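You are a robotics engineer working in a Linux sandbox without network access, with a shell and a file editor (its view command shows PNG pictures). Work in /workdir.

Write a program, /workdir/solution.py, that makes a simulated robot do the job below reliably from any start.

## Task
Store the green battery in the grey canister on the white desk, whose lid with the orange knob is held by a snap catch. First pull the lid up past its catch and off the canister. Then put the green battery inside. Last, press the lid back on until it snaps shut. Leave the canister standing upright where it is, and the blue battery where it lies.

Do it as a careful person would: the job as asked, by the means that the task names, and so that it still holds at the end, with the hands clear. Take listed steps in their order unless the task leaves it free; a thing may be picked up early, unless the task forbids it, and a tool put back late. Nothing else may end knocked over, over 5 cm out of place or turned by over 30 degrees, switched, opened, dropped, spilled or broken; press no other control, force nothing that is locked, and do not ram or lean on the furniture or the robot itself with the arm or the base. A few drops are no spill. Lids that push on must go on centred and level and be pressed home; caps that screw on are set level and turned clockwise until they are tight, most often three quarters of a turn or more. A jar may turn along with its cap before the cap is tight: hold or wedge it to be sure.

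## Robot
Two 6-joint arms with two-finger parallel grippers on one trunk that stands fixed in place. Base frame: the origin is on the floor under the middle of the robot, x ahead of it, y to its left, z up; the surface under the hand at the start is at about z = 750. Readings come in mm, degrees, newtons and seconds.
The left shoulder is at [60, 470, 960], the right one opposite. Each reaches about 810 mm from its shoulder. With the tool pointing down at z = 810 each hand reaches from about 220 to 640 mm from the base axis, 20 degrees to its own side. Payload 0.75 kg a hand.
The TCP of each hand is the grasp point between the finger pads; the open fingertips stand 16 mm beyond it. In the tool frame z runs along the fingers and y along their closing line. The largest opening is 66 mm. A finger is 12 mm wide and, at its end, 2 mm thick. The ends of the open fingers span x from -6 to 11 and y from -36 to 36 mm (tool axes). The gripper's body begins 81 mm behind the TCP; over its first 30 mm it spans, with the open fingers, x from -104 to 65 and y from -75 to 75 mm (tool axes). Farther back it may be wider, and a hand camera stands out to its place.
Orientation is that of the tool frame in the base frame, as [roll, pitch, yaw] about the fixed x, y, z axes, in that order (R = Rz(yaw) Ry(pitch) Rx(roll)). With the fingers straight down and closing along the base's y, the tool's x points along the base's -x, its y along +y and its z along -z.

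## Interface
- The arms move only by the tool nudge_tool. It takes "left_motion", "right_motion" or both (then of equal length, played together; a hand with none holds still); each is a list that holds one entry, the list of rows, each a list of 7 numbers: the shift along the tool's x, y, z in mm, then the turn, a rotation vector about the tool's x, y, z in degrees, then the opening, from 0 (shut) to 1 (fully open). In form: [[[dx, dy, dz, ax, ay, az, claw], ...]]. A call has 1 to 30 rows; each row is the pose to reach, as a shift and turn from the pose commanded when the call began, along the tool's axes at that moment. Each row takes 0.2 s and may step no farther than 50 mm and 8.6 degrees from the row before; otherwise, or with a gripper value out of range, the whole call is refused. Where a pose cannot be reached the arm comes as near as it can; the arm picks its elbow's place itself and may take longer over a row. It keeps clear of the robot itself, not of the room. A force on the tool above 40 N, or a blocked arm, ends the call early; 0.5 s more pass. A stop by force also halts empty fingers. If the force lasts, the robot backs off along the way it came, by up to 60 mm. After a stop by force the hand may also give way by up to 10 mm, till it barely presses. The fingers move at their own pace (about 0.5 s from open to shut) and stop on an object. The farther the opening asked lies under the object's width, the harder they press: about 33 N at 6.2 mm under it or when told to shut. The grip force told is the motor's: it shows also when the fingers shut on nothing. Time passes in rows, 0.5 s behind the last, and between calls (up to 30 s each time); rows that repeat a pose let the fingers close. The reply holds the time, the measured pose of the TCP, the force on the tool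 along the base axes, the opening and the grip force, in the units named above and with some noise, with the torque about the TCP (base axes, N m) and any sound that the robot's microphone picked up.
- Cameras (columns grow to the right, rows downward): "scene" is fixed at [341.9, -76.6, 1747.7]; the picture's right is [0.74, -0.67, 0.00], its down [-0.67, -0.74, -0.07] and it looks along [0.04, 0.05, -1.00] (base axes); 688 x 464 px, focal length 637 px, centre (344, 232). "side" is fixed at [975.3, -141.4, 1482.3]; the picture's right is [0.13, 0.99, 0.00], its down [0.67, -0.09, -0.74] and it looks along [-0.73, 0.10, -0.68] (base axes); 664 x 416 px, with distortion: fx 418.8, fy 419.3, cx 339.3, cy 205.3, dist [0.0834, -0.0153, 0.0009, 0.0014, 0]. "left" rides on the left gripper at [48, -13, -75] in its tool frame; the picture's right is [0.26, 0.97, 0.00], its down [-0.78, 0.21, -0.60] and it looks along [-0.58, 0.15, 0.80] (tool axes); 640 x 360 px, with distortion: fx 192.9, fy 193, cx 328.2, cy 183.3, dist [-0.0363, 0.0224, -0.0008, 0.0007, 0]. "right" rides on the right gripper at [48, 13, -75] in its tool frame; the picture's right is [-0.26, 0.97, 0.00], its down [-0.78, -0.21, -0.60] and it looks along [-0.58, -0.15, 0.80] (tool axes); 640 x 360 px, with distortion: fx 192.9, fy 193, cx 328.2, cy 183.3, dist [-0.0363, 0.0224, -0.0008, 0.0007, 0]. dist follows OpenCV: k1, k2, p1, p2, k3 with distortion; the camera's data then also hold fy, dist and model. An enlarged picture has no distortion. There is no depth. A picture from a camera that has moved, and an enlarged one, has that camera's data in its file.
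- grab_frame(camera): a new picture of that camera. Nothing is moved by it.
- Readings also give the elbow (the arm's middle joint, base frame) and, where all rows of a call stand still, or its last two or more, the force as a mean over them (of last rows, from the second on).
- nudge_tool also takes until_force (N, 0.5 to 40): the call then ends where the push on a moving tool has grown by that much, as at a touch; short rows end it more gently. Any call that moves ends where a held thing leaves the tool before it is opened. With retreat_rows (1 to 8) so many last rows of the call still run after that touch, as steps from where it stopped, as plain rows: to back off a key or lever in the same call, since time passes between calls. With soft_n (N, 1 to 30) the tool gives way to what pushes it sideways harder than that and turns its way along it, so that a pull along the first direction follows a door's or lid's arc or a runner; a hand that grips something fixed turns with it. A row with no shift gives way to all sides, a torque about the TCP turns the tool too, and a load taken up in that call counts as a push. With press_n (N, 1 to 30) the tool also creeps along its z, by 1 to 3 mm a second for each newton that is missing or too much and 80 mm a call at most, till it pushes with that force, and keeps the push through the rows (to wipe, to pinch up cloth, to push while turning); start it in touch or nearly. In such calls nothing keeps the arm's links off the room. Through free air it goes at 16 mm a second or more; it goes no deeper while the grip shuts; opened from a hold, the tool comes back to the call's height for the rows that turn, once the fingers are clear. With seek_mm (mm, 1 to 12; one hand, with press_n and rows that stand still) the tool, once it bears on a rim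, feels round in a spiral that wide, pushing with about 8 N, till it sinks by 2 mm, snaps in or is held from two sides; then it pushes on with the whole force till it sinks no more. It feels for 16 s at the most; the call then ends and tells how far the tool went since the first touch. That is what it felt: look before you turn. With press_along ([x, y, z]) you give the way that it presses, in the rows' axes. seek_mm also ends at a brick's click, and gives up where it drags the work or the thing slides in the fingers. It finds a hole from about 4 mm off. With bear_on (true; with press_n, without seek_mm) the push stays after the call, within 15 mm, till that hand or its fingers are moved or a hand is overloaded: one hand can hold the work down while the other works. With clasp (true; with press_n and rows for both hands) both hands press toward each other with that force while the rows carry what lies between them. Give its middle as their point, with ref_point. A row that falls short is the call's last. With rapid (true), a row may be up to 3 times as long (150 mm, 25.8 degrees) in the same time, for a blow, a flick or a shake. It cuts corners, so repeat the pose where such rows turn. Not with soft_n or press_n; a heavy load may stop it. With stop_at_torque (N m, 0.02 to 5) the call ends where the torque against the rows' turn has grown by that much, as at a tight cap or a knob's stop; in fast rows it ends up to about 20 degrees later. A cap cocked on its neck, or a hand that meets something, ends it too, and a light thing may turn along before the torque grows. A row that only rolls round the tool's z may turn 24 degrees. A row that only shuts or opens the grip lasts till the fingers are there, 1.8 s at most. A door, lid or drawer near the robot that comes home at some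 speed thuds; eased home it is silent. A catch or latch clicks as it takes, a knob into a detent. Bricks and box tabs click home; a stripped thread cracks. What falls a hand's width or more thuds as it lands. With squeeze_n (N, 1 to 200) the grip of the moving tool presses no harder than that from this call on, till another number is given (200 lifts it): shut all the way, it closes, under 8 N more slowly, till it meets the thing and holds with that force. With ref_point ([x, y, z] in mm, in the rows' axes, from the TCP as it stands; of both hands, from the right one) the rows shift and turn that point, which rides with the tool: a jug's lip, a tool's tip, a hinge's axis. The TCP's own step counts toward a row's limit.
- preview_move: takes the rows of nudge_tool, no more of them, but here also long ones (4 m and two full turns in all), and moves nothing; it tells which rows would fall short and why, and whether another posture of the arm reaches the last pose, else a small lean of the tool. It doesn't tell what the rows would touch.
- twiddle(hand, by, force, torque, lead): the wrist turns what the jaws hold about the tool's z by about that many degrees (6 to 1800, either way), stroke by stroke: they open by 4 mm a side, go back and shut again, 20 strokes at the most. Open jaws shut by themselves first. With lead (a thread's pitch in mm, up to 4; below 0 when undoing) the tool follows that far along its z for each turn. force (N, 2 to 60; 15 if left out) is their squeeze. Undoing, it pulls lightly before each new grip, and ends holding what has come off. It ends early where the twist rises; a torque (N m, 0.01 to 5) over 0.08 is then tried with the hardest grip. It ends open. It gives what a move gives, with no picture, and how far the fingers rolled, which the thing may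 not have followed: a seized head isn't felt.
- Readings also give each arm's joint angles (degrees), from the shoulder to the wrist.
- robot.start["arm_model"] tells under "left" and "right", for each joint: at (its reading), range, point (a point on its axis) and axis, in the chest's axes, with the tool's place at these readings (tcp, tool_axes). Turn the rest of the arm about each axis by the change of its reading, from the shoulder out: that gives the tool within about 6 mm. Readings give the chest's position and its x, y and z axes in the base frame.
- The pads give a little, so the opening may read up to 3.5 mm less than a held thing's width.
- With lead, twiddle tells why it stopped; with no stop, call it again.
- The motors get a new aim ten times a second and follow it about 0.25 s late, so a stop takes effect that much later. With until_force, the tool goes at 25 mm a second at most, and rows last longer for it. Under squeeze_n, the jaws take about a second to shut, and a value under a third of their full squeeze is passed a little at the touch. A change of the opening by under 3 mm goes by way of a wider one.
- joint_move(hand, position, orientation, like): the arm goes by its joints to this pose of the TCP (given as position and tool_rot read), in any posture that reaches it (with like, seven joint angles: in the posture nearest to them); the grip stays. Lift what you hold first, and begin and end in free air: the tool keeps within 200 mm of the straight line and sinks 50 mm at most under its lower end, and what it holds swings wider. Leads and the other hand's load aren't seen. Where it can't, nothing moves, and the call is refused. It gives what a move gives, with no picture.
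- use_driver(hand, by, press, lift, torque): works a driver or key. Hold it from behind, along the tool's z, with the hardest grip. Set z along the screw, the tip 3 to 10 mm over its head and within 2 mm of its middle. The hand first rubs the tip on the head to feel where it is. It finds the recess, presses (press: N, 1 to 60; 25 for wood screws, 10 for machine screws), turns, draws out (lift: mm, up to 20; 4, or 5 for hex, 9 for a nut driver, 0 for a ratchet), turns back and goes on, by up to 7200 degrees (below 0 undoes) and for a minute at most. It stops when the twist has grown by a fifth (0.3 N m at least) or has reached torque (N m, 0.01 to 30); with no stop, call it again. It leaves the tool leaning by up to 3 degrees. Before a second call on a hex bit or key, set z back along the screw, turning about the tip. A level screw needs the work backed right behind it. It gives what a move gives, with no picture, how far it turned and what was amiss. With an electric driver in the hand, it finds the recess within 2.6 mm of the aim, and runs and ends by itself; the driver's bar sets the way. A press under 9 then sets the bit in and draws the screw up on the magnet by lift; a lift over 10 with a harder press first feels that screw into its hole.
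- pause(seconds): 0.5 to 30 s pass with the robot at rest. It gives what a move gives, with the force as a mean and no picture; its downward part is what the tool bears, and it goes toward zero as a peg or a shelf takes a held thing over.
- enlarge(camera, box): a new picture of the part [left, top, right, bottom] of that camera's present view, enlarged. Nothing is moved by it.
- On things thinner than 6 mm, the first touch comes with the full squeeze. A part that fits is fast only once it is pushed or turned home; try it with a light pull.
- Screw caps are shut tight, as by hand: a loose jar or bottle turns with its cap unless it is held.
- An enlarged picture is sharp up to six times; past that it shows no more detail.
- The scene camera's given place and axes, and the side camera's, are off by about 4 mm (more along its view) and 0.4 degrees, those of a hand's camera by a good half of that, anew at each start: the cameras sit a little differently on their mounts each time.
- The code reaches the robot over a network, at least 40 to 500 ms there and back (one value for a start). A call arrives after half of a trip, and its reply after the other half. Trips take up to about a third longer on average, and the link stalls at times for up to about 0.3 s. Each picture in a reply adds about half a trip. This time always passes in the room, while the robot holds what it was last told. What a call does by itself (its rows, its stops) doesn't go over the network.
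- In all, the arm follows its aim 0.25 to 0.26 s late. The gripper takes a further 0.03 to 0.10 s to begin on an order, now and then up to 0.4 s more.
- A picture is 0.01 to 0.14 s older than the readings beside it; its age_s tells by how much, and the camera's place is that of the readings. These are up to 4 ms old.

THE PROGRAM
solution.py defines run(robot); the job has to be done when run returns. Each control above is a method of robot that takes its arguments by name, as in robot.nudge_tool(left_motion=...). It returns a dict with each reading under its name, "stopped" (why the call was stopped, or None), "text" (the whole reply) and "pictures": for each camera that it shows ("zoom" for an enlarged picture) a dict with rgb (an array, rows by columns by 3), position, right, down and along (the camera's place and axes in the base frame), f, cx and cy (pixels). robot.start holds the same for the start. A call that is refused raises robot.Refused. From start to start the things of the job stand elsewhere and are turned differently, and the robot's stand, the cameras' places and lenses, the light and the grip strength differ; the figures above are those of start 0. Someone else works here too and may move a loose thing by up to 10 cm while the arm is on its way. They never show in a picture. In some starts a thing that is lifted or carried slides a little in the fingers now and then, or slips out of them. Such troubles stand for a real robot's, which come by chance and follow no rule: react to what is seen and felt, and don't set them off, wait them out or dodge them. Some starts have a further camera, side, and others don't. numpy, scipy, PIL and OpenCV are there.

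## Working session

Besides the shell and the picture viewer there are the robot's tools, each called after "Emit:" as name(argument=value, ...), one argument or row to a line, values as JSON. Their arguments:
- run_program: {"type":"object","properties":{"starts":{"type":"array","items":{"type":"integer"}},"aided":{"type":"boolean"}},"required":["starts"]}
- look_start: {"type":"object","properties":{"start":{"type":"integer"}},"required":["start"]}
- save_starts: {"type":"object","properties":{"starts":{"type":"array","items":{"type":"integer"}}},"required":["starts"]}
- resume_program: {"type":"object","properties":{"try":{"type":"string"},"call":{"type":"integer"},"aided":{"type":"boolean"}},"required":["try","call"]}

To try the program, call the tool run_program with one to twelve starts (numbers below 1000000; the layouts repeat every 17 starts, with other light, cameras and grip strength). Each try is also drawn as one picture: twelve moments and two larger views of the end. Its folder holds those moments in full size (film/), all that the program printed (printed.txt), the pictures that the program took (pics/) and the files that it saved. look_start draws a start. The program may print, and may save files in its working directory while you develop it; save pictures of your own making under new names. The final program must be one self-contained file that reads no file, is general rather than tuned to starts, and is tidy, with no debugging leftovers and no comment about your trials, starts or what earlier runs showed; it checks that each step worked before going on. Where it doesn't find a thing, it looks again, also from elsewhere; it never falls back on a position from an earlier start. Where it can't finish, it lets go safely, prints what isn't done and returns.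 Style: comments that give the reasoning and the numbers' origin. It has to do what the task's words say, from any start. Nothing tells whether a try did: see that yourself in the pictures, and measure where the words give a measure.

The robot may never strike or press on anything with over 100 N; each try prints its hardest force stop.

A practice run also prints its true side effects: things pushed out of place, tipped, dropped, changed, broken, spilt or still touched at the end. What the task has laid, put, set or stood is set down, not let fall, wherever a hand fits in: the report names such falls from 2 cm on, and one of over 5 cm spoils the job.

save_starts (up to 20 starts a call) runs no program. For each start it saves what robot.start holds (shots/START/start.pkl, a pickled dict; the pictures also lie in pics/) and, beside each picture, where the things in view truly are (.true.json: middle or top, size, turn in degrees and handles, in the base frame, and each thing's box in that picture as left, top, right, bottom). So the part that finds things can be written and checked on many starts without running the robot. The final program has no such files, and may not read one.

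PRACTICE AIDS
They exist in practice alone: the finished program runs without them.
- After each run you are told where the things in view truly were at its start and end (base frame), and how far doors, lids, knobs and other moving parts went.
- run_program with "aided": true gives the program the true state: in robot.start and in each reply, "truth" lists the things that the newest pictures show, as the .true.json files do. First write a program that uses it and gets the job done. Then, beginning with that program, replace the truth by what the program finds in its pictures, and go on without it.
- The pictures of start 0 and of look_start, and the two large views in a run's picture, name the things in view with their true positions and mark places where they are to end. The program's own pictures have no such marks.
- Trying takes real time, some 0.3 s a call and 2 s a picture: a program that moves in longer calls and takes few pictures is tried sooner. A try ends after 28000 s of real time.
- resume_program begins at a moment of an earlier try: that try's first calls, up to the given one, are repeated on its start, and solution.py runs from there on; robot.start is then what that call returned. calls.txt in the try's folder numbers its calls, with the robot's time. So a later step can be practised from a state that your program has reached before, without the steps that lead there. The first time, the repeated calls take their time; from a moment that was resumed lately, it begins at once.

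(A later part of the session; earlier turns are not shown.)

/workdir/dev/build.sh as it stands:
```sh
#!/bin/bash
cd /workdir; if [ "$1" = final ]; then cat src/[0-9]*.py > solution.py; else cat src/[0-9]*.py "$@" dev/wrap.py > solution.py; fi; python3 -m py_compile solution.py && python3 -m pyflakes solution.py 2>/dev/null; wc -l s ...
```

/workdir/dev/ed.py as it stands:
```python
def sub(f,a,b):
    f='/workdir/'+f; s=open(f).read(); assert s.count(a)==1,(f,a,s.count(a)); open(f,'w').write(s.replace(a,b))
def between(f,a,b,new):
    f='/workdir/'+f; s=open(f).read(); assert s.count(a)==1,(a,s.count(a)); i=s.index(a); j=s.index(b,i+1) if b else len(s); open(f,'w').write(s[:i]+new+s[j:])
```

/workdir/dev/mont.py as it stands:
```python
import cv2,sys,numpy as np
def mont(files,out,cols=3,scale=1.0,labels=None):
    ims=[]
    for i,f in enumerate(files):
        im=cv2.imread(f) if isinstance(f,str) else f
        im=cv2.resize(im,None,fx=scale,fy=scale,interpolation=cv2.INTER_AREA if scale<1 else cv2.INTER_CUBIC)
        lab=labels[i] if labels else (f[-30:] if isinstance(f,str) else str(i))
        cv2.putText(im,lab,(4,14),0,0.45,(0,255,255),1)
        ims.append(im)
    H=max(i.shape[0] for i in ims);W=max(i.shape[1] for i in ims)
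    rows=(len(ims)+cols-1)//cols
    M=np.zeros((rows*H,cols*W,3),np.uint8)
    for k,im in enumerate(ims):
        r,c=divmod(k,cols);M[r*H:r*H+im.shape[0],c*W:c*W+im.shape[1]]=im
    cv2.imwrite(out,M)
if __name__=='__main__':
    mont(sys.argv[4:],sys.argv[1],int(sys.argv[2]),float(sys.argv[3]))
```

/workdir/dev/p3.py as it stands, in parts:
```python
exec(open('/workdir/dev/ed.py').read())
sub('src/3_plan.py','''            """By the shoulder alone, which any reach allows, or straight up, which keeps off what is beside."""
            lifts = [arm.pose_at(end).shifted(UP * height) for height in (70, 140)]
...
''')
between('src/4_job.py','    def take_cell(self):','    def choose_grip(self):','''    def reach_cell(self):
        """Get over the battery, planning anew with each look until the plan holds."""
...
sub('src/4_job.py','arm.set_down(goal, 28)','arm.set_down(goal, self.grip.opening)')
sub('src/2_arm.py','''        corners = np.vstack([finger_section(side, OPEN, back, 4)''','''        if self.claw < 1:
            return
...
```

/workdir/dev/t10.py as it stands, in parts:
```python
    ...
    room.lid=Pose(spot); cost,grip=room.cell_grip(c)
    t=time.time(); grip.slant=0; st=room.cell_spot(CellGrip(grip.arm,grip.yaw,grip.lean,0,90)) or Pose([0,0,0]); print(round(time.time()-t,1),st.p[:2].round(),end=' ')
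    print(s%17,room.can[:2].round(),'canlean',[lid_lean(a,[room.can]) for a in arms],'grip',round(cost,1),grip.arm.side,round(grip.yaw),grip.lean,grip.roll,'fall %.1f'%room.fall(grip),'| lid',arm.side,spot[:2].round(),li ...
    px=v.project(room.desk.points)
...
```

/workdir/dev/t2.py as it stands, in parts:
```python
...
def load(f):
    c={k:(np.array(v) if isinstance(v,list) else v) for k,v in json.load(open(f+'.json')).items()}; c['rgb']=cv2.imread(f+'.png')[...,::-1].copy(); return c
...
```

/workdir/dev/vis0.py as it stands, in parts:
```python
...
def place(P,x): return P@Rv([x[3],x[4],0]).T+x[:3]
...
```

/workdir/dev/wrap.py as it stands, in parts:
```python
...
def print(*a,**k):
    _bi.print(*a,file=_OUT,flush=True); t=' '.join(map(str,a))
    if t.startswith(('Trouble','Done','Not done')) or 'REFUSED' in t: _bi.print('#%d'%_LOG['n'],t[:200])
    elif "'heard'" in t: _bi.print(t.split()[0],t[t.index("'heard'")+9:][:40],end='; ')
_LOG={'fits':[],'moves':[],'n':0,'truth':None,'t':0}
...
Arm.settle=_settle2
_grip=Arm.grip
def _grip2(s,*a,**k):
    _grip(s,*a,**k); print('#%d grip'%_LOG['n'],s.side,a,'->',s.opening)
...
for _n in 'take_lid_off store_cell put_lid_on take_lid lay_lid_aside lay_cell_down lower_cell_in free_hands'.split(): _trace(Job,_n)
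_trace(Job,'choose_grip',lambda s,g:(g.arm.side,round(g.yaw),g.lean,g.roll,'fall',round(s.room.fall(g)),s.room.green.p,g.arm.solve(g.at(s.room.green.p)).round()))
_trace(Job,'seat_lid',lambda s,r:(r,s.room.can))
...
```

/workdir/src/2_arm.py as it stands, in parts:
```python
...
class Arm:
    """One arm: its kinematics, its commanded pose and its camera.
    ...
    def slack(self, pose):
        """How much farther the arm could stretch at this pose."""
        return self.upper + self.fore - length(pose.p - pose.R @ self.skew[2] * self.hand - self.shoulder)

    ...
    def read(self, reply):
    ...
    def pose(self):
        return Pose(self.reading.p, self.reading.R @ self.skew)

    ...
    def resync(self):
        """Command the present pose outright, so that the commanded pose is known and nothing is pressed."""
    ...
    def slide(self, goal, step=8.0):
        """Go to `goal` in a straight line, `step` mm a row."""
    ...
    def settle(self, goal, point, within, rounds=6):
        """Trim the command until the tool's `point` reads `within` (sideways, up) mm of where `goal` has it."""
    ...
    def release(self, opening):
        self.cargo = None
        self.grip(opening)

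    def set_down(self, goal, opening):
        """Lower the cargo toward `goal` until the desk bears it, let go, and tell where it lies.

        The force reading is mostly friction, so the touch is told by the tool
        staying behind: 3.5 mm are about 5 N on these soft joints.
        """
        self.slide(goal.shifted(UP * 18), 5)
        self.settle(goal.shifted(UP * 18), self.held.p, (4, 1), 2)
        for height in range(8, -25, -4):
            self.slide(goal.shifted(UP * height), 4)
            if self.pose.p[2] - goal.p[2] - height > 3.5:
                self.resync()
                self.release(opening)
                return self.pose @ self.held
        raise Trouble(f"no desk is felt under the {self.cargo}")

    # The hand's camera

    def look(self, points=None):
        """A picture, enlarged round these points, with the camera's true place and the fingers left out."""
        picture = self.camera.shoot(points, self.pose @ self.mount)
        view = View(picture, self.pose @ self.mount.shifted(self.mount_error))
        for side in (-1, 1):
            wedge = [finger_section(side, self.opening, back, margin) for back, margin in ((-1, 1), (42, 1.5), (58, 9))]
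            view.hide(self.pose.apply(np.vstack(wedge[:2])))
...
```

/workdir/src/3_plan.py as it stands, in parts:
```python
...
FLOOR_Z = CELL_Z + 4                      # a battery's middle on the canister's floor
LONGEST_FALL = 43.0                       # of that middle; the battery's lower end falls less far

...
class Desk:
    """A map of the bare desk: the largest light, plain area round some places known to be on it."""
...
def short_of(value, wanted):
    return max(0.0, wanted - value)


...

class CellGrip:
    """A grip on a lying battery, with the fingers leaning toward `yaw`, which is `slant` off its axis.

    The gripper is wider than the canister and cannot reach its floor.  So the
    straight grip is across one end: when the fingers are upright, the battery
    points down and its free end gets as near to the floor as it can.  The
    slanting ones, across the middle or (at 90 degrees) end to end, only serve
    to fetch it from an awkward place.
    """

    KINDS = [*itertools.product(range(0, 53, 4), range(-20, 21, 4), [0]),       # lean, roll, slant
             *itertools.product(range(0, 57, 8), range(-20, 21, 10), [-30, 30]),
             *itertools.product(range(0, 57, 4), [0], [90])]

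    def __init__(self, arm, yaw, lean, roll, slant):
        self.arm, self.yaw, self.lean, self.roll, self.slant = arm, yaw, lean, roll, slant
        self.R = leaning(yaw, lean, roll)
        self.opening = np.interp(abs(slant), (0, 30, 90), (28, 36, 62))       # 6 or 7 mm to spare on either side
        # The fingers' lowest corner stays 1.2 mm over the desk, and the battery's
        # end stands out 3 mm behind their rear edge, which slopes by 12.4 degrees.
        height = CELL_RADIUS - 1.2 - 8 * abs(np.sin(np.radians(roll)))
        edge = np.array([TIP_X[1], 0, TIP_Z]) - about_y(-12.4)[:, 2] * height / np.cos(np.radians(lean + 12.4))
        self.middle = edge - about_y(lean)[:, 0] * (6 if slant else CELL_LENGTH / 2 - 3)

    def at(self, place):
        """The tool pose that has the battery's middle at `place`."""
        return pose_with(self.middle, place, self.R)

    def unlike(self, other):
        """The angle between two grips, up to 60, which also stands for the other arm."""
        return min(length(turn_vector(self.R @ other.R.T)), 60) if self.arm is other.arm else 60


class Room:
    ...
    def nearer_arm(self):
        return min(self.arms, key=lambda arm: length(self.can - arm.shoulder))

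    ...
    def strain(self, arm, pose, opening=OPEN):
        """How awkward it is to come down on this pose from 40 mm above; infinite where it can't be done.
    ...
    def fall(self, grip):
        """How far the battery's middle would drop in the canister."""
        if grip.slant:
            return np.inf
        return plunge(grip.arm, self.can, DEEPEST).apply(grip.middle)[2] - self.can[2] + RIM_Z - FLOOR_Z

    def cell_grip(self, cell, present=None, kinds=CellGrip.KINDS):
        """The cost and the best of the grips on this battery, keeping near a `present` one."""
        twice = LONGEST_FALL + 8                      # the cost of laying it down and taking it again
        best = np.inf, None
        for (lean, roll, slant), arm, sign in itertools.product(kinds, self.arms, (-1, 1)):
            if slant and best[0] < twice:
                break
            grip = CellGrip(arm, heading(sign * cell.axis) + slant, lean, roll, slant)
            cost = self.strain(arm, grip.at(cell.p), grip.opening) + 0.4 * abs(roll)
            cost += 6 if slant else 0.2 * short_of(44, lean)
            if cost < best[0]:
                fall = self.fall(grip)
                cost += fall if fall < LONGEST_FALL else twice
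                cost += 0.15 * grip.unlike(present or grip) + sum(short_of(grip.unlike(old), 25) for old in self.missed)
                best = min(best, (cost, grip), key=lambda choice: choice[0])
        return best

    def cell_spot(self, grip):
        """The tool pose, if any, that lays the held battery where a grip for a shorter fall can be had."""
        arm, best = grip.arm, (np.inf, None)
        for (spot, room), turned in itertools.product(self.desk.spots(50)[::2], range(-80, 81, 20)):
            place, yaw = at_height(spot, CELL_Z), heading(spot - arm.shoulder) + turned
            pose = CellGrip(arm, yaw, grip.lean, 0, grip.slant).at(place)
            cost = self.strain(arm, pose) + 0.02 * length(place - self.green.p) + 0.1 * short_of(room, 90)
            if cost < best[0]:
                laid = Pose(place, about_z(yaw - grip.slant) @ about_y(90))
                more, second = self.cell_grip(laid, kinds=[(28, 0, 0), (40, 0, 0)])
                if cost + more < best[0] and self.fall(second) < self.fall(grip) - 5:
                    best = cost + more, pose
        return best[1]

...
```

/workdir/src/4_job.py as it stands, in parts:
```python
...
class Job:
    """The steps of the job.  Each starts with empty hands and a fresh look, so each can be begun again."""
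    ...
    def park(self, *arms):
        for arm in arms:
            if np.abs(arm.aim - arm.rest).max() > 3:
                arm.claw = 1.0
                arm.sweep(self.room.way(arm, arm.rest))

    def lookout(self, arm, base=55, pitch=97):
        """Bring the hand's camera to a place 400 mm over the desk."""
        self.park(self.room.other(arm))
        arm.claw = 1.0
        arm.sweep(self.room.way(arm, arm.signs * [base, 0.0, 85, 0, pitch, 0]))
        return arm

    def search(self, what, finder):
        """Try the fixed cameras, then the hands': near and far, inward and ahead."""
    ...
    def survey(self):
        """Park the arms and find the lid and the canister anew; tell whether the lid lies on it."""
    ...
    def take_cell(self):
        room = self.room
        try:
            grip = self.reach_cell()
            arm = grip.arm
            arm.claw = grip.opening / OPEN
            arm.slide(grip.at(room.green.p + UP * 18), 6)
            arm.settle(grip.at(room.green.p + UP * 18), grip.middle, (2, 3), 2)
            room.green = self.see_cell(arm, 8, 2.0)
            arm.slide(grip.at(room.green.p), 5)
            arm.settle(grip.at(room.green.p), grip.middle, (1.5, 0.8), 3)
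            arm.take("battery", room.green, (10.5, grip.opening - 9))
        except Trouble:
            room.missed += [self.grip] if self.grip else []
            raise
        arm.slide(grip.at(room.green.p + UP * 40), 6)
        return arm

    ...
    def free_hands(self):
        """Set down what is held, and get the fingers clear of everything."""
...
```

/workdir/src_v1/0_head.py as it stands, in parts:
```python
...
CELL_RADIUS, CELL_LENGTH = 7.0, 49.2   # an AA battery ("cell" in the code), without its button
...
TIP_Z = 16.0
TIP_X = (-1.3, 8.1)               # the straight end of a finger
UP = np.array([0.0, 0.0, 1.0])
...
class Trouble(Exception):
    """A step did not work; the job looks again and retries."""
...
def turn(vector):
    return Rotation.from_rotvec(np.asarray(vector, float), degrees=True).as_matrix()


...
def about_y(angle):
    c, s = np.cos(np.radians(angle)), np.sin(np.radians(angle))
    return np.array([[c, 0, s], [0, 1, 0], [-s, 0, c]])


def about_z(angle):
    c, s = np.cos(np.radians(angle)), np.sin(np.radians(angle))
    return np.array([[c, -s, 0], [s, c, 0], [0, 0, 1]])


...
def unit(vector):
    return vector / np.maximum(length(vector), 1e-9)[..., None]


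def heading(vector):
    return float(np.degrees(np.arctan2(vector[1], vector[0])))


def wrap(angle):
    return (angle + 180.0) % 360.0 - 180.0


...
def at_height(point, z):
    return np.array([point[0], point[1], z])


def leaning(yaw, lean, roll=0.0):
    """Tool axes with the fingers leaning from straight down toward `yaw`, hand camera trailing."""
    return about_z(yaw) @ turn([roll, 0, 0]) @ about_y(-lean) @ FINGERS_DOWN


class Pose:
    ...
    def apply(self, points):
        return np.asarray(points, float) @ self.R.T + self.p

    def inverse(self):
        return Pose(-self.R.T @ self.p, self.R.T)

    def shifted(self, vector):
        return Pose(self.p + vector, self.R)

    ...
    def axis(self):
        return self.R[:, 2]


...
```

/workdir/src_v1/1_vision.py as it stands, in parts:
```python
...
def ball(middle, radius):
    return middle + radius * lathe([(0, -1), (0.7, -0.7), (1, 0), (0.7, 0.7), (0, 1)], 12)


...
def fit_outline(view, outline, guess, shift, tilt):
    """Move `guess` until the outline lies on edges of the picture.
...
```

```bash
cd /workdir && sed -i "s/round(s.room.fall(g)),/np.round(s.room.fall(g)),'slant',g.slant,/" dev/wrap.py; for s in 1 10; do echo == $s; sed -n '/>> store_cell/,$p' runs/021_start$s/trace.txt | sed -E 's/ d \[[^]]*\]//' | grep -v "fit \(cell\|lid\|rim\|fingers\).*share [0-9.]* $" | sed -E 's/fit .*share [0-9.]*//; s/\| lid[^|]*//' | cut -c1-190 | head -38; done
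```

```text
== 1
#40 t50 >> store_cell
#43 t56  can [292, -91, 817] t0 y63 | aa  [521, 36, 757] t0 y-81 
#46 t56 << choose_grip right 97 44 -12 fall 34 [525.9  25.5 757. ] [  36.   62.   55.   55.   41. -102.]
#51 t66 << level [521.   40.1 750. ] skew [-1.3  1.5 -0.1]
#51 t66 << choose_grip right 98 44 -12 fall 34 [521.   40.1 750. ] [  38.   65.   52.   54.   41. -100.]
#52 settle True rounds 0 [ 0.7 -1.7  1.8] -> [ 0.7 -1.7  1.8] [-0.1 -0.3  0.2] q [ 37.  62.  53.  53.  42. -99.]
#53 t70 << level [520.3  39.4 751.9] skew [-1.1  0.3  0.1]
#57 settle False rounds 3 [1.2 0.1 3.6] -> [2.2 0.2 3. ] [ 0.8  0.2 -0.8] q [ 38.  64.  52.  53.  41. -99.]
#58 nudge_tool {'stopped': 'stopped in row 1 (right hand): the force on the tool passed its limit at 40 N (the readings are from after the stop); the commanded pose is now the measured one'}
Trouble: the right arm's move ended early: stopped in row 1 (right hand): the force on the tool passed its limit at 40 N (the readings are from after the stop); the commanded pose is now the
#59 t77 >> free_hands
#60 grip right (30.3,) -> 30.1
#61 t81 >> store_cell
#65 t90  can [292, -91, 817] t0 y63 | aa  [520, 36, 757] t13 y-80 
#68 t90 << choose_grip right 100 20 -20 fall 38 [525.1  26.3 757. ] [ 44.  61.  50.   8.  41. -64.]
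#73 t102 << level [519.9  43.7 758.2] skew [-1.1  0.3  0.1]
#73 t102 << choose_grip right 99 20 -20 fall 38 [519.9  43.7 758.2] [ 46.  63.  45.   6.  43. -60.]
#74 settle True rounds 0 [ 1.4 -0.1  0.9] -> [ 1.4 -0.1  0.9] [-0.   0.1 -0.2] q [ 46.  62.  45.   6.  45. -60.]
#75 t105 << level [518.8  43.2 758.8] skew [-1.1  0.3  0.1]
#79 settle False rounds 3 [1.5 0.8 5.5] -> [ 0.5 -0.   2.2] [ 0.7 -0.7  0.1] q [ 46.  62.  48.   7.  41. -61.]
#80 grip right (0,) -> 12.9
#81 t113 >> lower_cell_in right
#82 nudge_tool {'stopped': 'stopped in row 7 (right hand): the held thing left the tool; the commanded pose is now the measured one'}
Trouble: the right arm's move ended early: the battery slipped out of the fingers.
#83 t116 >> free_hands
#84 t119 >> store_cell
#88 t127  can [292, -91, 817] t0 y63 | aa  [646, 27, 757] t171 y-90 
Trouble: the green battery lies out of reach.
#91 t127 >> free_hands
#91 t127 >> store_cell
Trouble: the green battery lies out of reach.
#96 t127 >> free_hands
#96 t127 >> store_cell
Trouble: the green battery lies out of reach.
#101 t127 >> free_hands
#101 t127 >> store_cell
Trouble: the green battery lies out of reach.
#106 t127 >> free_hands
== 10
#39 t47 >> store_cell
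#42 t54  can [260, -77, 817] t0 y-109 | aa  [494, 74, 757] t0 y52
#45 t54 << choose_grip right 52 40 0 fall 37 [496.7  82.9 757. ] [52. 60. 58. -1. 21.  1.]
#48 t64  can [260, -77, 817] t0 y-109 | aa  [494, 74, 757] t0 y52 
#50 t64 << level [489.3  80.6 766.2] skew [-0.3  0.6  0. ]
#50 t64 << choose_grip right 55 40 0 fall 37 [489.3  80.6 766.2] [51. 58. 60.  5. 22. -8.]
#51 settle True rounds 0 [0.5 0.8 2.8] -> [0.5 0.8 2.8] [ 0.1 -0.2  0.2] q [51. 55. 61.  5. 23. -7.]
#52 t67 << level [488.7  79.5 765.8] skew [-0.3  1.5  0. ]
#56 settle True rounds 3 [2.2 1.3 4.1] -> [-0.6 -0.6 -0.6] [-0.   0.3 -0.1] q [51. 57. 62.  6. 20. -8.]
#57 grip right (0,) -> 13.2
#58 t75 >> lower_cell_in right
#59 nudge_tool {'stopped': 'stopped in row 11 (right hand): the held thing left the tool; the commanded pose is now the measured one'}
Trouble: the right arm's move ended early: the battery slipped out of the fingers.
#60 t79 >> free_hands
#61 t82 >> store_cell
#64 t88  can [260, -77, 817] t0 y-109 | aa  [486, 47, 757] t156 y-165
#67 t88 << choose_grip left 13 40 0 fall 37 [482.7  49.3 757. ] [ -58.   55.   68.   49.   54. -100.]
#70 t98  can [260, -77, 817] t0 y-109 | aa  [486, 47, 757] t156 y-165 
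#72 t98 << level [481.6  35.7 758.4] skew [-0.1  2.4  0.1]
#72 t98 << choose_grip left 8 40 0 fall 37 [481.6  35.7 758.4] [ -59.   55.   68.   53.   51. -100.]
#74 settle True rounds 1 [ 0.8  2.3 -0.9] -> [ 1.2  1.2 -1.1] [-0.2 -0.1  0.1] q [-59.  53.  69.  52.  52. -99.]
#75 t102 << level [481.5  33.8 759.2] skew [-0.1  2.5  0.1]
#78 settle True rounds 2 [0.1 2.  0.1] -> [ 0.6 -0.1  0.5] [-0.2  0.   0.1] q [ -59.   55.   68.   52.   52. -100.]
#79 grip left (0,) -> 12.9
#80 t109 >> lower_cell_in left
#82 nudge_tool {'heard': 'thud'}
#82 grip left (30,) -> 30.0
#83 pause {'heard': 'thud'}
Trouble: test drop.
#83 t118 >> free_hands
#84 t121 >> store_cell
#87 t128  can [260, -77, 817] t0 y-109 | aa  [149, 279, 7] t23 y-61
#93 t134  can [260, -77, 817] t0 y-109 | aa  [149, 279, 7] t23 y-61 
#95 t134 << level [256.2 -68.4 884. ] skew [-1.1  2.5  0. ]
#97 t136 << level [256.1 -67.7 884.6] skew [-1.3  2.5  0. ]
#98 t136 << cell_inside False
#103 t144 << choose_grip left 106 36 20 fall 34 [218.1 252.  757. ] [ -53.   40.  101.   -2.   81. -151.]
Trouble: the hand camera does not show the green battery.
```

View /workdir/runs/021_start1/film.png

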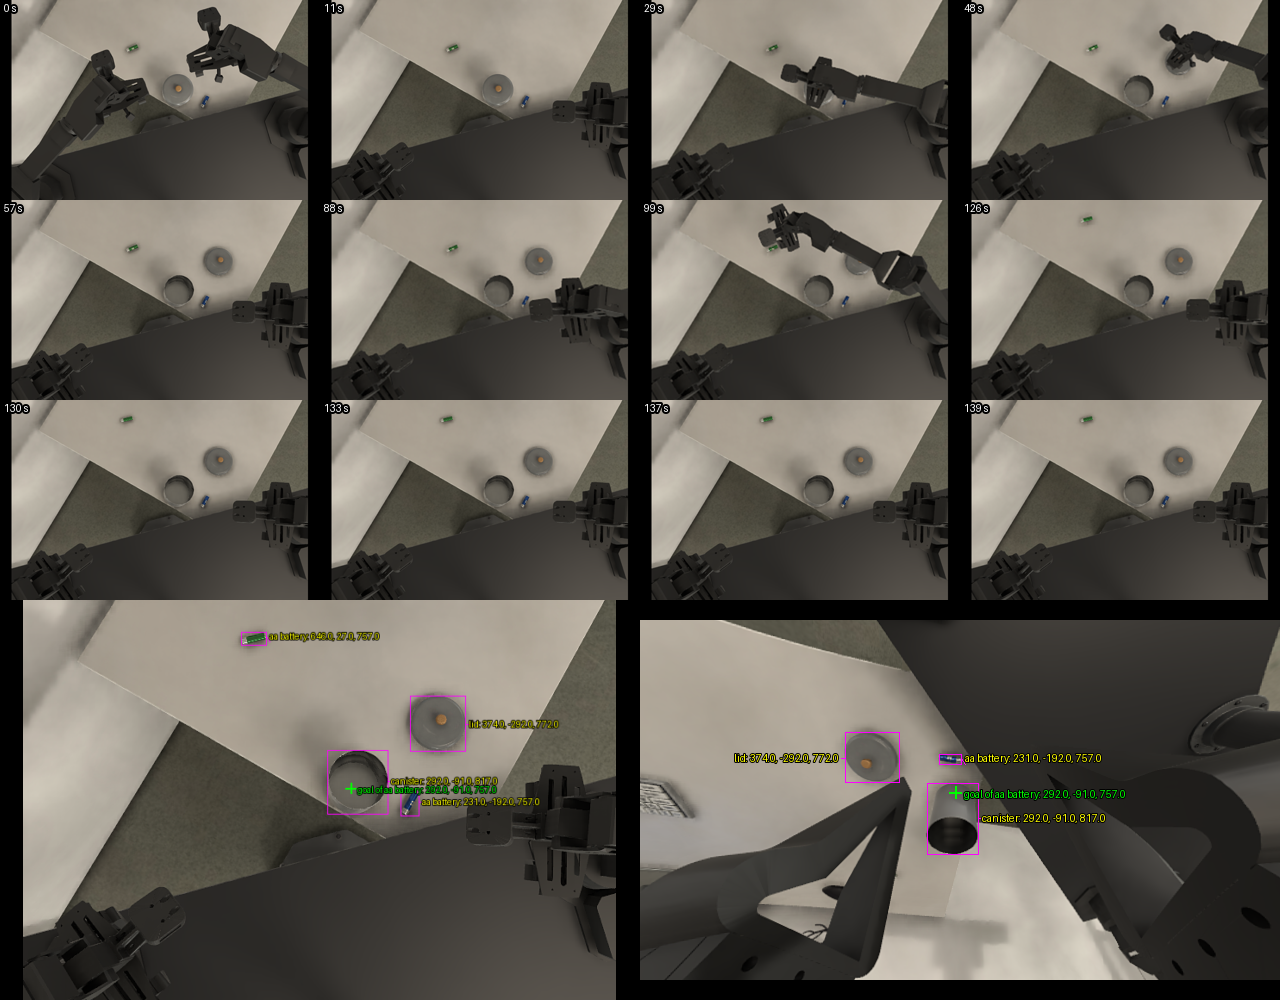

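```bash
cd /workdir && cat > dev/x_hold.py <<'EOF'


def run(robot):
    job=Job(robot); room=job.room
    job.survey(); room.green=job.search('g',job.spot_cell)
    room.desk=Desk(job.cameras[0].look(),job.lookout(room.nearer_arm()).look(),[room.can,room.green.p])
    k=[0]
    def held(arm,tag):
        guess=arm.pose@arm.held
        view=arm.look(ball(arm.pose.apply([0,0,15]),40)); k[0]+=1
        cell,share=fit_outline(view,cell_outline,guess,2.0,6.0)
        cv2.imwrite('h_%02d_%s.jpg'%(k[0],tag),view.rgb[...,::-1])
        h=arm.pose.inverse()@cell; ax=h.axis*np.sign(-h.axis[0]); pinch=h.p+ax*(3.4-h.p[0])/ax[0]
        _bi.print(tag,'z %.1f y %.1f along %.1f ang %.0f sh %.2f w %.1f'%(pinch[2],pinch[1],(h.p-pinch)@ax,np.degrees(np.arctan2(ax[2],-ax[0])),share,arm.opening),end=' | ')
    for n in range(3):
        try:
            arm=job.take_cell(); g=job.grip; p=room.green.p
            ax=-about_y(g.lean)[:,0]; pinch=g.middle+ax*(3.4-g.middle[0])/ax[0]
            _bi.print('\n',g.lean,g.roll,'want z %.1f along %.1f'%(pinch[2],(g.middle-pinch)@ax),end=': ')
            held(arm,'lift')
            back=-unit(at_height(p-arm.shoulder,0))
            for j in range(2):
                arm.slide(g.at(p+UP*70),12); arm.slide(g.at(p+UP*70+back*60),12); arm.slide(g.at(p+UP*40),12)
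                held(arm,'mv')
            room.green=arm.set_down(g.at(p),g.opening); arm.slide(g.at(p+UP*40))
        except Trouble as t:
            _bi.print('TROUBLE',str(t)[-60:]); job.free_hands(); job.park(*job.arms); room.green=job.search('g',job.spot_cell)
EOF
dev/build.sh dev/x_hold.py
```

```text
1504 solution.py
```

Emit:
run_program(
  starts=[10,2,13,7330,10494,14],
  aided=true,
)

```text
start 10: the program ran to its end; ended at 149 s after 105 calls; force stops 0; side effects: none; picture: runs/022_start10/film.png
truly, at the start (base frame, mm): canister middle [261.0, -76.0, 817.0], turned -109.0 degrees; aa battery middle [494.0, 74.0, 757.0], turned 52.0 degrees; lid middle [261.0, -76.0, 893.0], turned -109.0 degrees; aa battery middle [211.0, -171.0, 757.0], turned -45.0 degrees
truly, at the end (base frame, mm): canister middle [261.0, -76.0, 817.0], turned -109.0 degrees; aa battery middle [489.0, 82.0, 757.0], turned 54.0 degrees; lid middle [261.0, -76.0, 893.0], turned -109.0 degrees; jewellery tree middle [834.0, 104.0, 873.0], turned -69.0 degrees; aa battery middle [211.0, -171.0, 757.0], turned -45.0 degrees

 40 0 want z 12.4 along 12.8: [ WARN:0@25.928] global loadsave.cpp:1063 imwrite_ Unsupported depth image for selected encoder is fallbacked to CV_8U.
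lift z 13.2 y 0.5 along 9.8 ang 39 sh 0.84 w 12.9 | mv z 13.0 y 0.6 along 9.7 ang 39 sh 1.00 w 12.9 | mv z 13.2 y 0.6 along 9.6 ang 40 sh 1.00 w 12.9 | 
 40 8 want z 13.8 along 13.3: lift z 13.2 y -0.1 along 15.5 ang 33 sh 0.93 w 12.9 | mv z 13.1 y -0.1 along 15.4 ang 33 sh 0.93 w 12.9 | mv z 13.0 y -0.1 along 15.4 ang 33 sh 0.90 w 12.9 | 
 40 0 want z 12.4 along 12.8: lift z 11.0 y 0.4 along 13.5 ang 39 sh 0.64 w 12.9 | mv z 11.7 y 0.4 along 13.0 ang 38 sh 1.00 w 12.9 | mv z 11.6 y 0.3 along 12.8 ang 39 sh 1.00 w 12.9 |

start 2: the program ran to its end; ended at 141 s after 101 calls; force stops 0; side effects: none; picture: runs/022_start2/film.png
truly, at the start (base frame, mm): canister middle [296.0, -7.0, 817.0], turned -35.0 degrees; aa battery middle [587.0, -41.0, 757.0], turned 15.0 degrees; lid middle [296.0, -7.0, 893.0], turned -35.0 degrees; aa battery middle [246.0, -207.0, 757.0], turned -45.0 degrees
truly, at the end (base frame, mm): canister middle [296.0, -7.0, 817.0], turned -35.0 degrees; aa battery middle [593.0, -26.0, 757.0], turned 17.0 degrees; lid middle [296.0, -7.0, 893.0], turned -35.0 degrees; jewellery tree middle [834.0, 104.0, 873.0], turned -69.0 degrees; aa battery middle [246.0, -207.0, 757.0], turned -45.0 degrees

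 40 0 want z 12.4 along 12.8: [ WARN:0@23.567] global loadsave.cpp:1063 imwrite_ Unsupported depth image for selected encoder is fallbacked to CV_8U.
lift z 10.0 y 0.4 along 14.6 ang 38 sh 0.86 w 12.9 | mv z 9.8 y 0.4 along 14.7 ang 37 sh 1.00 w 12.9 | mv z 9.8 y 0.4 along 14.6 ang 37 sh 1.00 w 12.9 | 
 40 0 want z 12.4 along 12.8: lift z 9.5 y 0.7 along 16.1 ang 40 sh 0.00 w 12.9 | mv z 9.5 y 0.7 along 16.1 ang 40 sh 0.00 w 12.9 | mv z 9.5 y 0.7 along 16.1 ang 40 sh 0.00 w 12.9 | 
 40 0 want z 12.4 along 12.8: lift z 10.7 y 0.6 along 14.4 ang 38 sh 0.78 w 12.9 | mv z 10.6 y 0.7 along 14.4 ang 38 sh 1.00 w 12.9 | mv z 10.8 y 0.7 along 14.5 ang 37 sh 1.00 w 12.9 |

start 13: the program ran to its end; ended at 102 s after 68 calls; force stops 0; side effects: none; picture: runs/022_start13/film.png
truly, at the start (base frame, mm): canister middle [328.0, -89.0, 817.0], turned 129.0 degrees; aa battery middle [518.0, -49.0, 757.0], turned 111.0 degrees; lid middle [328.0, -89.0, 893.0], turned 129.0 degrees; aa battery middle [328.0, -246.0, 757.0], turned -45.0 degrees
truly, at the end (base frame, mm): canister middle [328.0, -89.0, 817.0], turned 129.0 degrees; aa battery middle [530.0, -136.0, 757.0], turned 102.0 degrees; lid middle [328.0, -89.0, 893.0], turned 129.0 degrees; aa battery middle [328.0, -246.0, 757.0], turned -45.0 degrees

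 44 -4 want z 13.3 along 12.2: [ WARN:0@23.909] global loadsave.cpp:1063 imwrite_ Unsupported depth image for selected encoder is fallbacked to CV_8U.
lift z 14.0 y 0.4 along 11.4 ang 45 sh 1.00 w 13.0 | TROUBLE m's move ended early: the battery slipped out of the fingers

 44 0 want z 12.5 along 11.9: lift z 13.8 y 0.3 along 11.1 ang 42 sh 1.00 w 13.0 | mv z 13.8 y 0.3 along 10.9 ang 43 sh 1.00 w 13.0 | mv z 13.8 y 0.3 along 10.5 ang 44 sh 1.00 w 13.0 | TROUBLE m's move ended early: the battery slipped out of the fingers

start 7330: the program ran to its end; ended at 108 s after 83 calls; force stops 1, the hardest at 40 N; side effects: none; picture: runs/022_start7330/film.png
truly, at the start (base frame, mm): canister middle [236.0, 65.0, 817.0], turned -177.0 degrees; aa battery middle [308.0, 289.0, 757.0], turned 76.0 degrees
truly, at the end (base frame, mm): canister middle [236.0, 65.0, 817.0], turned -177.0 degrees; aa battery middle [308.0, 285.0, 757.0], turned 77.0 degrees; lid middle [236.0, 65.0, 893.0], turned -177.0 degrees

 44 0 want z 12.5 along 11.9: [ WARN:0@27.206] global loadsave.cpp:1063 imwrite_ Unsupported depth image for selected encoder is fallbacked to CV_8U.
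lift z 14.5 y 2.2 along 16.5 ang 38 sh 0.67 w 13.2 | mv z 14.5 y 2.3 along 16.5 ang 39 sh 0.65 w 13.2 | mv z 14.0 y 2.3 along 16.1 ang 38 sh 0.74 w 13.2 | 
 44 0 want z 12.5 along 11.9: lift z 11.2 y -0.1 along 13.7 ang 38 sh 0.97 w 13.0 | mv z 11.3 y -0.1 along 13.8 ang 38 sh 0.97 w 13.0 | mv z 11.0 y -0.2 along 13.5 ang 38 sh 1.00 w 13.2 | TROUBLE  after the stop); the commanded pose is now the measured one

start 10494: the program ran to its end; ended at 116 s after 83 calls; force stops 0; side effects: none; picture: runs/022_start10494/film.png
truly, at the start (base frame, mm): canister middle [327.0, -132.0, 817.0], turned 21.0 degrees; aa battery middle [531.0, -57.0, 757.0], turned -14.0 degrees; lid middle [327.0, -132.0, 893.0], turned 21.0 degrees; aa battery middle [353.0, -313.0, 757.0], turned -45.0 degrees
truly, at the end (base frame, mm): canister middle [327.0, -132.0, 817.0], turned 21.0 degrees; aa battery middle [416.0, -53.0, 757.0], turned -13.0 degrees; lid middle [327.0, -132.0, 893.0], turned 21.0 degrees; aa battery middle [353.0, -313.0, 757.0], turned -45.0 degrees

 36 0 want z 12.2 along 13.5: [ WARN:0@25.297] global loadsave.cpp:1063 imwrite_ Unsupported depth image for selected encoder is fallbacked to CV_8U.
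lift z 11.9 y 0.2 along 13.9 ang 36 sh 1.00 w 13.1 | mv z 12.6 y 0.2 along 14.0 ang 37 sh 1.00 w 13.1 | mv z 12.4 y 0.3 along 13.8 ang 37 sh 1.00 w 13.1 | 
 36 0 want z 12.2 along 13.5: lift z 13.0 y 0.5 along 12.9 ang 36 sh 1.00 w 13.0 | mv z 13.1 y 0.4 along 12.8 ang 36 sh 1.00 w 13.0 | mv z 13.4 y 0.4 along 12.8 ang 37 sh 1.00 w 13.0 | 
 36 4 want z 12.9 along 13.7: lift z 14.4 y 0.2 along 12.1 ang 37 sh 1.00 w 13.1 | TROUBLE m's move ended early: the battery slipped out of the fingers

start 14: the program ran to its end; ended at 131 s after 101 calls; force stops 0; side effects: none; picture: runs/022_start14/film.png
truly, at the start (base frame, mm): canister middle [313.0, -38.0, 817.0], turned 88.0 degrees; aa battery middle [525.0, -17.0, 757.0], turned 67.0 degrees; lid middle [313.0, -38.0, 893.0], turned 88.0 degrees; aa battery middle [233.0, -264.0, 757.0], turned -45.0 degrees
truly, at the end (base frame, mm): canister middle [313.0, -38.0, 817.0], turned 88.0 degrees; aa battery middle [523.0, -5.0, 757.0], turned 66.0 degrees; lid middle [313.0, -38.0, 893.0], turned 88.0 degrees; jewellery tree middle [763.0, 104.0, 873.0], turned -69.0 degrees; aa battery middle [233.0, -264.0, 757.0], turned -45.0 degrees

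 44 0 want z 12.5 along 11.9: [ WARN:0@24.997] global loadsave.cpp:1063 imwrite_ Unsupported depth image for selected encoder is fallbacked to CV_8U.
lift z 10.8 y 0.0 along 13.6 ang 42 sh 1.00 w 13.0 | mv z 11.2 y 0.1 along 13.8 ang 42 sh 1.00 w 12.8 | mv z 11.3 y 0.1 along 13.8 ang 42 sh 1.00 w 12.8 | 
 44 0 want z 12.5 along 11.9: lift z 12.3 y 0.9 along 10.2 ang 42 sh 1.00 w 12.8 | mv z 12.7 y 0.5 along 10.5 ang 43 sh 1.00 w 12.8 | mv z 12.7 y 0.5 along 10.4 ang 43 sh 1.00 w 12.8 | 
 44 0 want z 12.5 along 11.9: lift z 11.5 y 0.1 along 13.8 ang 42 sh 1.00 w 12.8 | mv z 11.7 y -0.4 along 14.2 ang 41 sh 1.00 w 13.0 | mv z 11.6 y -0.2 along 14.0 ang 42 sh 1.00 w 13.0 |
```

```bash
cd /workdir && cat > dev/mv.py <<'EOF'
import pickle,sys,numpy as np
np.set_printoptions(suppress=True,precision=1,linewidth=170)
L=pickle.load(open(f'/workdir/runs/{sys.argv[1]}/log.pkl','rb'))
for m in L['moves']:
    if int(sys.argv[2])<=m['n']<=int(sys.argv[3]): print(m['n'],m['side'][0],m['rows'],'p',m['p'],'p-aim',m['p']-m['pa'],'F',m['F'],'w',m['w'],'trim',m['trim'][:3].round(2),'q',m['qm'].round())
EOF
grep -n "stopped" runs/022_start7330/trace.txt | cut -c1-120; n=$(grep "stopped" runs/022_start7330/trace.txt | head -1 | sed -E 's/#([0-9]+).*/\1/'); python3 dev/mv.py 022_start7330 $((n-8)) $((n+2)); python3 dev/mv.py 021_start1 52 59; python3 dev/mont.py view/a.png 4 0.5 runs/022_start13/h_0[12]*.jpg runs/022_start2/h_0[14]*.jpg runs/022_start7330/h_0[14]*.jpg runs/022_start10494/h_0[17]*.jpg
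```

```text
79:#76 nudge_tool {'stopped': 'stopped in row 1 (left hand): the force on the tool passed its limit at 40 N (the reading
71 l 4 p [309.  303.7 782.7] p-aim [-0.5  0.1 -1. ] F [3.6 0.3 4.4] w 28.0 trim [0. 0. 0.] q [ -7.  24. 135. -64.  49. 152.]
73 l 4 p [307.7 304.3 765.9] p-aim [-1.9  0.6  0.3] F [-9.1  5.3 15.9] w 28.6 trim [0. 0. 0.] q [ -7.  27. 135. -67.  47. 156.]
74 l 1 p [308.2 304.2 765.8] p-aim [-1.4  0.5  0.2] F [-14.3   6.8  18. ] w 29.4 trim [-0.1  0.  -0.1] q [ -7.  27. 135. -66.  47. 155.]
75 l 1 p [308.4 303.9 765.7] p-aim [-1.2  0.2  0.1] F [-14.    7.6  18.1] w 29.6 trim [-0.2  0.  -0.2] q [ -7.  27. 135. -66.  47. 155.]
77 l 2 p [308.4 303.6 765.8] p-aim [-0.3  0.3  0. ] F [-6.7 -1.4  3.3] w 22.8 trim [0. 0. 0.] q [ -7.  28. 135. -66.  47. 155.]
78 l 2 p [308.6 303.8 765.9] p-aim [-0.1  0.5  0.1] F [ 0.9  0.5 -0.1] w 32.8 trim [0. 0. 0.] q [ -7.  28. 135. -66.  47. 155.]
52 r 6 p [521.9  17.6 782.6] p-aim [ 0.7 -1.7  1.8] F [-17.2 -14.5   7.5] w 27.6 trim [0. 0. 0.] q [ 37.  62.  53.  53.  42. -99.]
54 r 4 p [521.5  18.6 768.2] p-aim [1.1 0.1 3.6] F [-20.5 -16.4   7.8] w 27.6 trim [0. 0. 0.] q [ 38.  64.  52.  52.  41. -99.]
55 r 1 p [521.9  19.1 768.1] p-aim [1.5 0.6 3.5] F [ 2.  -0.8  6.2] w 27.6 trim [0.1 0.  0.5] q [ 38.  64.  52.  52.  41. -99.]
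56 r 1 p [521.9  19.1 768. ] p-aim [1.5 0.6 3.4] F [ 4.6 -0.5  7.4] w 27.6 trim [0.2 0.  1. ] q [ 38.  64.  52.  52.  41. -99.]
57 r 1 p [522.4  18.6 767.4] p-aim [2.  0.1 2.8] F [18.9  9.8  6.2] w 27.3 trim [0.3 0.  1.4] q [ 38.  64.  52.  53.  41. -99.]
59 r 2 p [521.9  18.1 767.2] p-aim [ 0.2 -0.3  0.1] F [ 0.3  0.2 -0.8] w 20.3 trim [0. 0. 0.] q [ 38.  64.  53.  53.  41. -99.]
```

View /workdir/view/a.png

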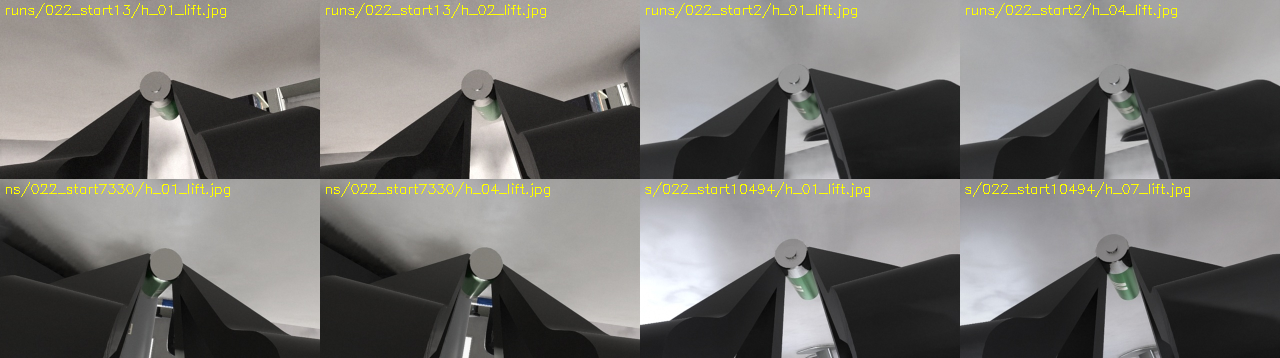

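```bash
cd /workdir && cat > dev/p4.py <<'EOF'
exec(open('/workdir/dev/ed.py').read())
between('src/3_plan.py','class CellGrip:','    def at(self, place):','''class CellGrip:
    """A grip on a lying battery, with the fingers leaning toward `yaw`, which is `slant` off its axis.

    The gripper is wider than the canister and cannot reach its floor.  So the
    usual grip is across one end: when the fingers are upright, the battery
    points down and its free end gets as near to the floor as it can.  The
    closing fingers straighten out a slant of up to 30 degrees.  A grip from
    end to end only serves to fetch the battery from an awkward place.
    """

    KINDS = list(itertools.product((0, -10, 10, -20, 20, -30, 30, 90, -70, 70), range(0, 61, 4)))   # slant, lean

    def __init__(self, arm, yaw, slant, lean):
        self.arm, self.yaw, self.slant, self.lean = arm, yaw, slant, lean
        self.R = leaning(yaw, lean)
        self.end_to_end = abs(slant) > 45
        self.opening = 63 if self.end_to_end else 28 + 0.3 * abs(slant)       # about 7 mm to spare on either side
        # The fingers' lowest corner is on the desk: a battery held 2 mm nearer to the
        # tips gets squeezed out.  Its end stands out behind their rear edge, which
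        # slopes by 12.4 degrees.
        edge = np.array([TIP_X[1], 0, TIP_Z]) - about_y(-12.4)[:, 2] * CELL_RADIUS / np.cos(np.radians(lean + 12.4))
        behind = 17 if self.end_to_end else 3 + 0.14 * abs(slant)
        self.middle = edge - about_y(lean)[:, 0] * (CELL_LENGTH / 2 - behind)

''')
sub('src/3_plan.py','        if grip.slant:\n','        if grip.end_to_end:\n')
sub('src/3_plan.py','''        for (lean, roll, slant), arm, sign in itertools.product(kinds, self.arms, (-1, 1)):
            if slant and best[0] < twice:
                break
            grip = CellGrip(arm, heading(sign * cell.axis) + slant, lean, roll, slant)
            cost = self.strain(arm, grip.at(cell.p), grip.opening) + 0.4 * abs(roll)
            cost += 6 if slant else 0.2 * short_of(44, lean)
''','''        for (slant, lean), arm, sign in itertools.product(kinds, self.arms, (-1, 1)):
            grip = CellGrip(arm, heading(sign * cell.axis) + slant, slant, lean)
            cost = self.strain(arm, grip.at(cell.p), grip.opening)
            cost += 0.3 * min(abs(slant), 90 - abs(slant)) + 0.2 * abs(lean - 40)
''')
sub('src/3_plan.py','CellGrip(arm, yaw, grip.lean, 0, grip.slant).at(place)','CellGrip(arm, yaw, grip.slant, grip.lean).at(place)')
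sub('src/3_plan.py','about_z(yaw - grip.slant) @ about_y(90)','about_z(yaw + 90 * grip.end_to_end) @ about_y(90)')
sub('src/3_plan.py','kinds=[(28, 0, 0), (40, 0, 0)]','kinds=[(0, 28), (0, 40)]')
sub('src/0_head.py','def leaning(yaw, lean, roll=0.0):','def leaning(yaw, lean):')
sub('src/0_head.py',' @ turn([roll, 0, 0]) @ ',' @ ')
between('src/2_arm.py','    def set_down(self, goal, opening):','    # The hand\'s camera','''    def touch_down(self, goal, point, margin):
        """Lower the tool until the desk bears it, which is expected within `margin` of `goal`, and ease off.

        A stretched arm gives way by a millimetre a newton, so there the touch shows
        as the tool staying behind; a folded arm is stiff, and there it shows as force.
        """
        self.slide(goal.shifted(UP * margin), 5)
        friction = self.force[2]
        self.settle(goal.shifted(UP * margin), point, (1.5, 1.2), 3)
        for height in np.arange(margin - 5, -margin - 10, -2.5):
            self.slide(goal.shifted(UP * height), 3)
            if self.pose.p[2] - goal.p[2] - height > 3.5 or self.force[2] - friction > 7:
                self.resync()
                return
        raise Trouble(f"the {self.side} hand feels no desk at {np.round(goal.p)}")

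    def set_down(self, goal, opening):
        """Let the desk take the cargo over, let go, and tell where it lies."""
        self.touch_down(goal, self.held.p, 15)
        self.release(opening)
        return self.pose @ self.held

''')
sub('src/4_job.py','''            arm.slide(grip.at(room.green.p), 5)
            arm.settle(grip.at(room.green.p), grip.middle, (1.5, 0.8), 3)
''','''            arm.touch_down(grip.at(room.green.p), grip.middle, 5)
''')
sub('dev/wrap.py',"g.lean,g.roll,'fall'","g.lean,'fall'")
sub('dev/wrap.py',"_grip=Arm.grip\n","""_touch=Arm.touch_down
def _touch2(s,goal,*a):
    _touch(s,goal,*a); print('#%d touch'%_LOG['n'],s.pose.p-goal.p,'F',s.force,'lag,Fz',[((m['p']-m['pa'])[2].round(1).item(),m['F'][2].item()) for m in _LOG['moves'][-5:]])
Arm.touch_down=_touch2
_grip=Arm.grip
""")
sub('dev/x_hold.py',"g.lean,g.roll,","g.lean,g.slant,")
sub('dev/x_hold.py',"view.rgb[...,::-1])","view.rgb[...,::-1].astype(np.uint8))")
sub('dev/x_hold.py',"for j in range(2):","for j in range(1):")
sub('dev/t10.py',"grip.slant=0; st=room.cell_spot(CellGrip(grip.arm,grip.yaw,grip.lean,0,90))","st=room.cell_spot(CellGrip(grip.arm,grip.yaw,90,grip.lean))")
sub('dev/t10.py',"grip.roll","grip.slant,'slack',round(grip.arm.slack(grip.at(c.p)))")
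sub('dev/t11.py',"g.roll,","")
EOF
python3 dev/p4.py && (python3 dev/t11.py & python3 dev/t10.py | cut -c1-125; wait)
```

```text
0.8 [ 567. -170.] 0 [432. -59.] canlean [34, 10] grip 60.6 right 77 44 70 slack 42 fall inf | lid right [ 425. -266.] 10 120 
1.3 [560. -89.] 1 [294. -88.] canlean [24, 0] grip 47.1 right 80 40 -20 slack 39 fall 41.1 | lid right [ 443. -233.] 0 112 q 
2.0 [ 625. -157.] 2 [297. -10.] canlean [4, 0] grip 39.6 right 13 40 0 slack 45 fall 39.3 | lid right [ 411. -182.] 0 111 q c
2.8 [428. 309.] 3 [236.  61.] canlean [0, 10] grip 40.4 left -105 40 0 slack 315 fall 39.3 | lid left [428. 139.] 0 110 q can
0.8 [506. 146.] 4 [385. -59.] canlean [28, 2] grip 51.0 left -74 40 90 slack 50 fall inf | lid right [ 509. -213.] 2 115 q ca
1.5 [417.  61.] 5 [ 327. -132.] canlean [38, 0] grip 40.2 right -16 40 0 slack 41 fall 39.3 | lid right [ 515. -274.] 0 119 q
0.1 [ 435. -102.] 6 [466.  58.] canlean [16, 40] grip 44.0 left -47 40 0 slack 132 fall 39.3 | lid left [317. -31.] 16 78 q c
1.2 [ 618. -180.] 7 [352. -75.] canlean [26, 0] grip 47.9 right 31 28 0 slack 96 fall 40.8 | lid right [ 499. -274.] 0 116 q 
1.6 [ 593. -141.] 8 [297. -90.] canlean [24, 0] grip 46.3 right 11 24 0 slack 66 fall 41.7 | lid right [ 451. -237.] 0 122 q 
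0.6 [547.   7.] 9 [320. -17.] canlean [8, 0] grip 47.7 left -93 40 20 slack 46 fall 41.1 | lid right [ 429. -186.] 0 117 q ca
1.8 [526. -57.] 10 [255. -75.] canlean [16, 0] grip 39.7 right 50 40 0 slack 50 fall 39.3 | lid right [ 385. -225.] 0 118 q c
1.5 [ 563. -176.] 11 [327.   4.] canlean [4, 6] grip 41.4 right 56 40 0 slack 169 fall 39.3 | lid right [ 419. -317.] 6 131 q
0.7 [543. 144.] 12 [334.   2.] canlean [6, 6] grip 48.3 left -8 32 -10 slack 41 fall 40.9 | lid right [ 497. -169.] 6 128 q c
1.1 [ 597. -155.] 13 [325. -93.] canlean [28, 0] grip 43.2 right 101 40 -10 slack 48 fall 40.2 | lid right [ 480. -299.] 0 11
1.5 [ 577. -154.] 14 [314. -33.] canlean [12, 0] grip 39.3 right 66 40 0 slack 78 fall 39.3 | lid right [ 384. -223.] 0 118 q
1.3 [543.  15.] 15 [ 328. -105.] canlean [32, 0] grip 54.0 left -104 40 10 slack 44 fall 61.6 | lid right [ 473. -250.] 0 116
2.0 [ 682. -309.] 16 [ 363. -117.] canlean [38, 0] grip 39.9 right -8 40 0 slack 41 fall 39.3 | lid right [ 517. -310.] 0 126
{61: Counter({'ok90': 9, 'nogrip': 8}), 70: Counter({'nogrip': 6, 'ok70': 3, 'ok30': 3, 'ok90': 2, 'ok10': 1, 'ok0': 1, 'ok20': 1}), 80: Counter({'ok0': 3, 'ok20': 3, 'ok90': 3, 'ok10': 2, 'nogrip': 2, 'ok70': 2, 'ok30': 2}), 95: Counter({'ok0': 9, 'ok30': 3, 'ok90': 2, 'ok10': 1, 'nogrip': 1, 'ok70': 1}), 120: Counter({'ok0': 10, 'ok10': 2, 'ok30': 2, 'ok90': 2, 'nogrip': 1})} [0.5 0.2] [0.7 0.3]
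```

```bash
cd /workdir && python3 - <<'EOF'
exec(open('/workdir/dev/ed.py').read())
sub('src/3_plan.py','LONGEST_FALL = 43.0 ','LONGEST_FALL = 44.0 ')
sub('dev/x_hold.py',"        _bi.print(tag,'z %.1f","        if job.grip.end_to_end: _bi.print(tag,h.p,ax*57,'sh %.2f'%share,arm.opening,end=' | '); return\n        _bi.print(tag,'z %.1f")
EOF
dev/build.sh dev/x_hold.py
```

```text
1512 solution.py
```

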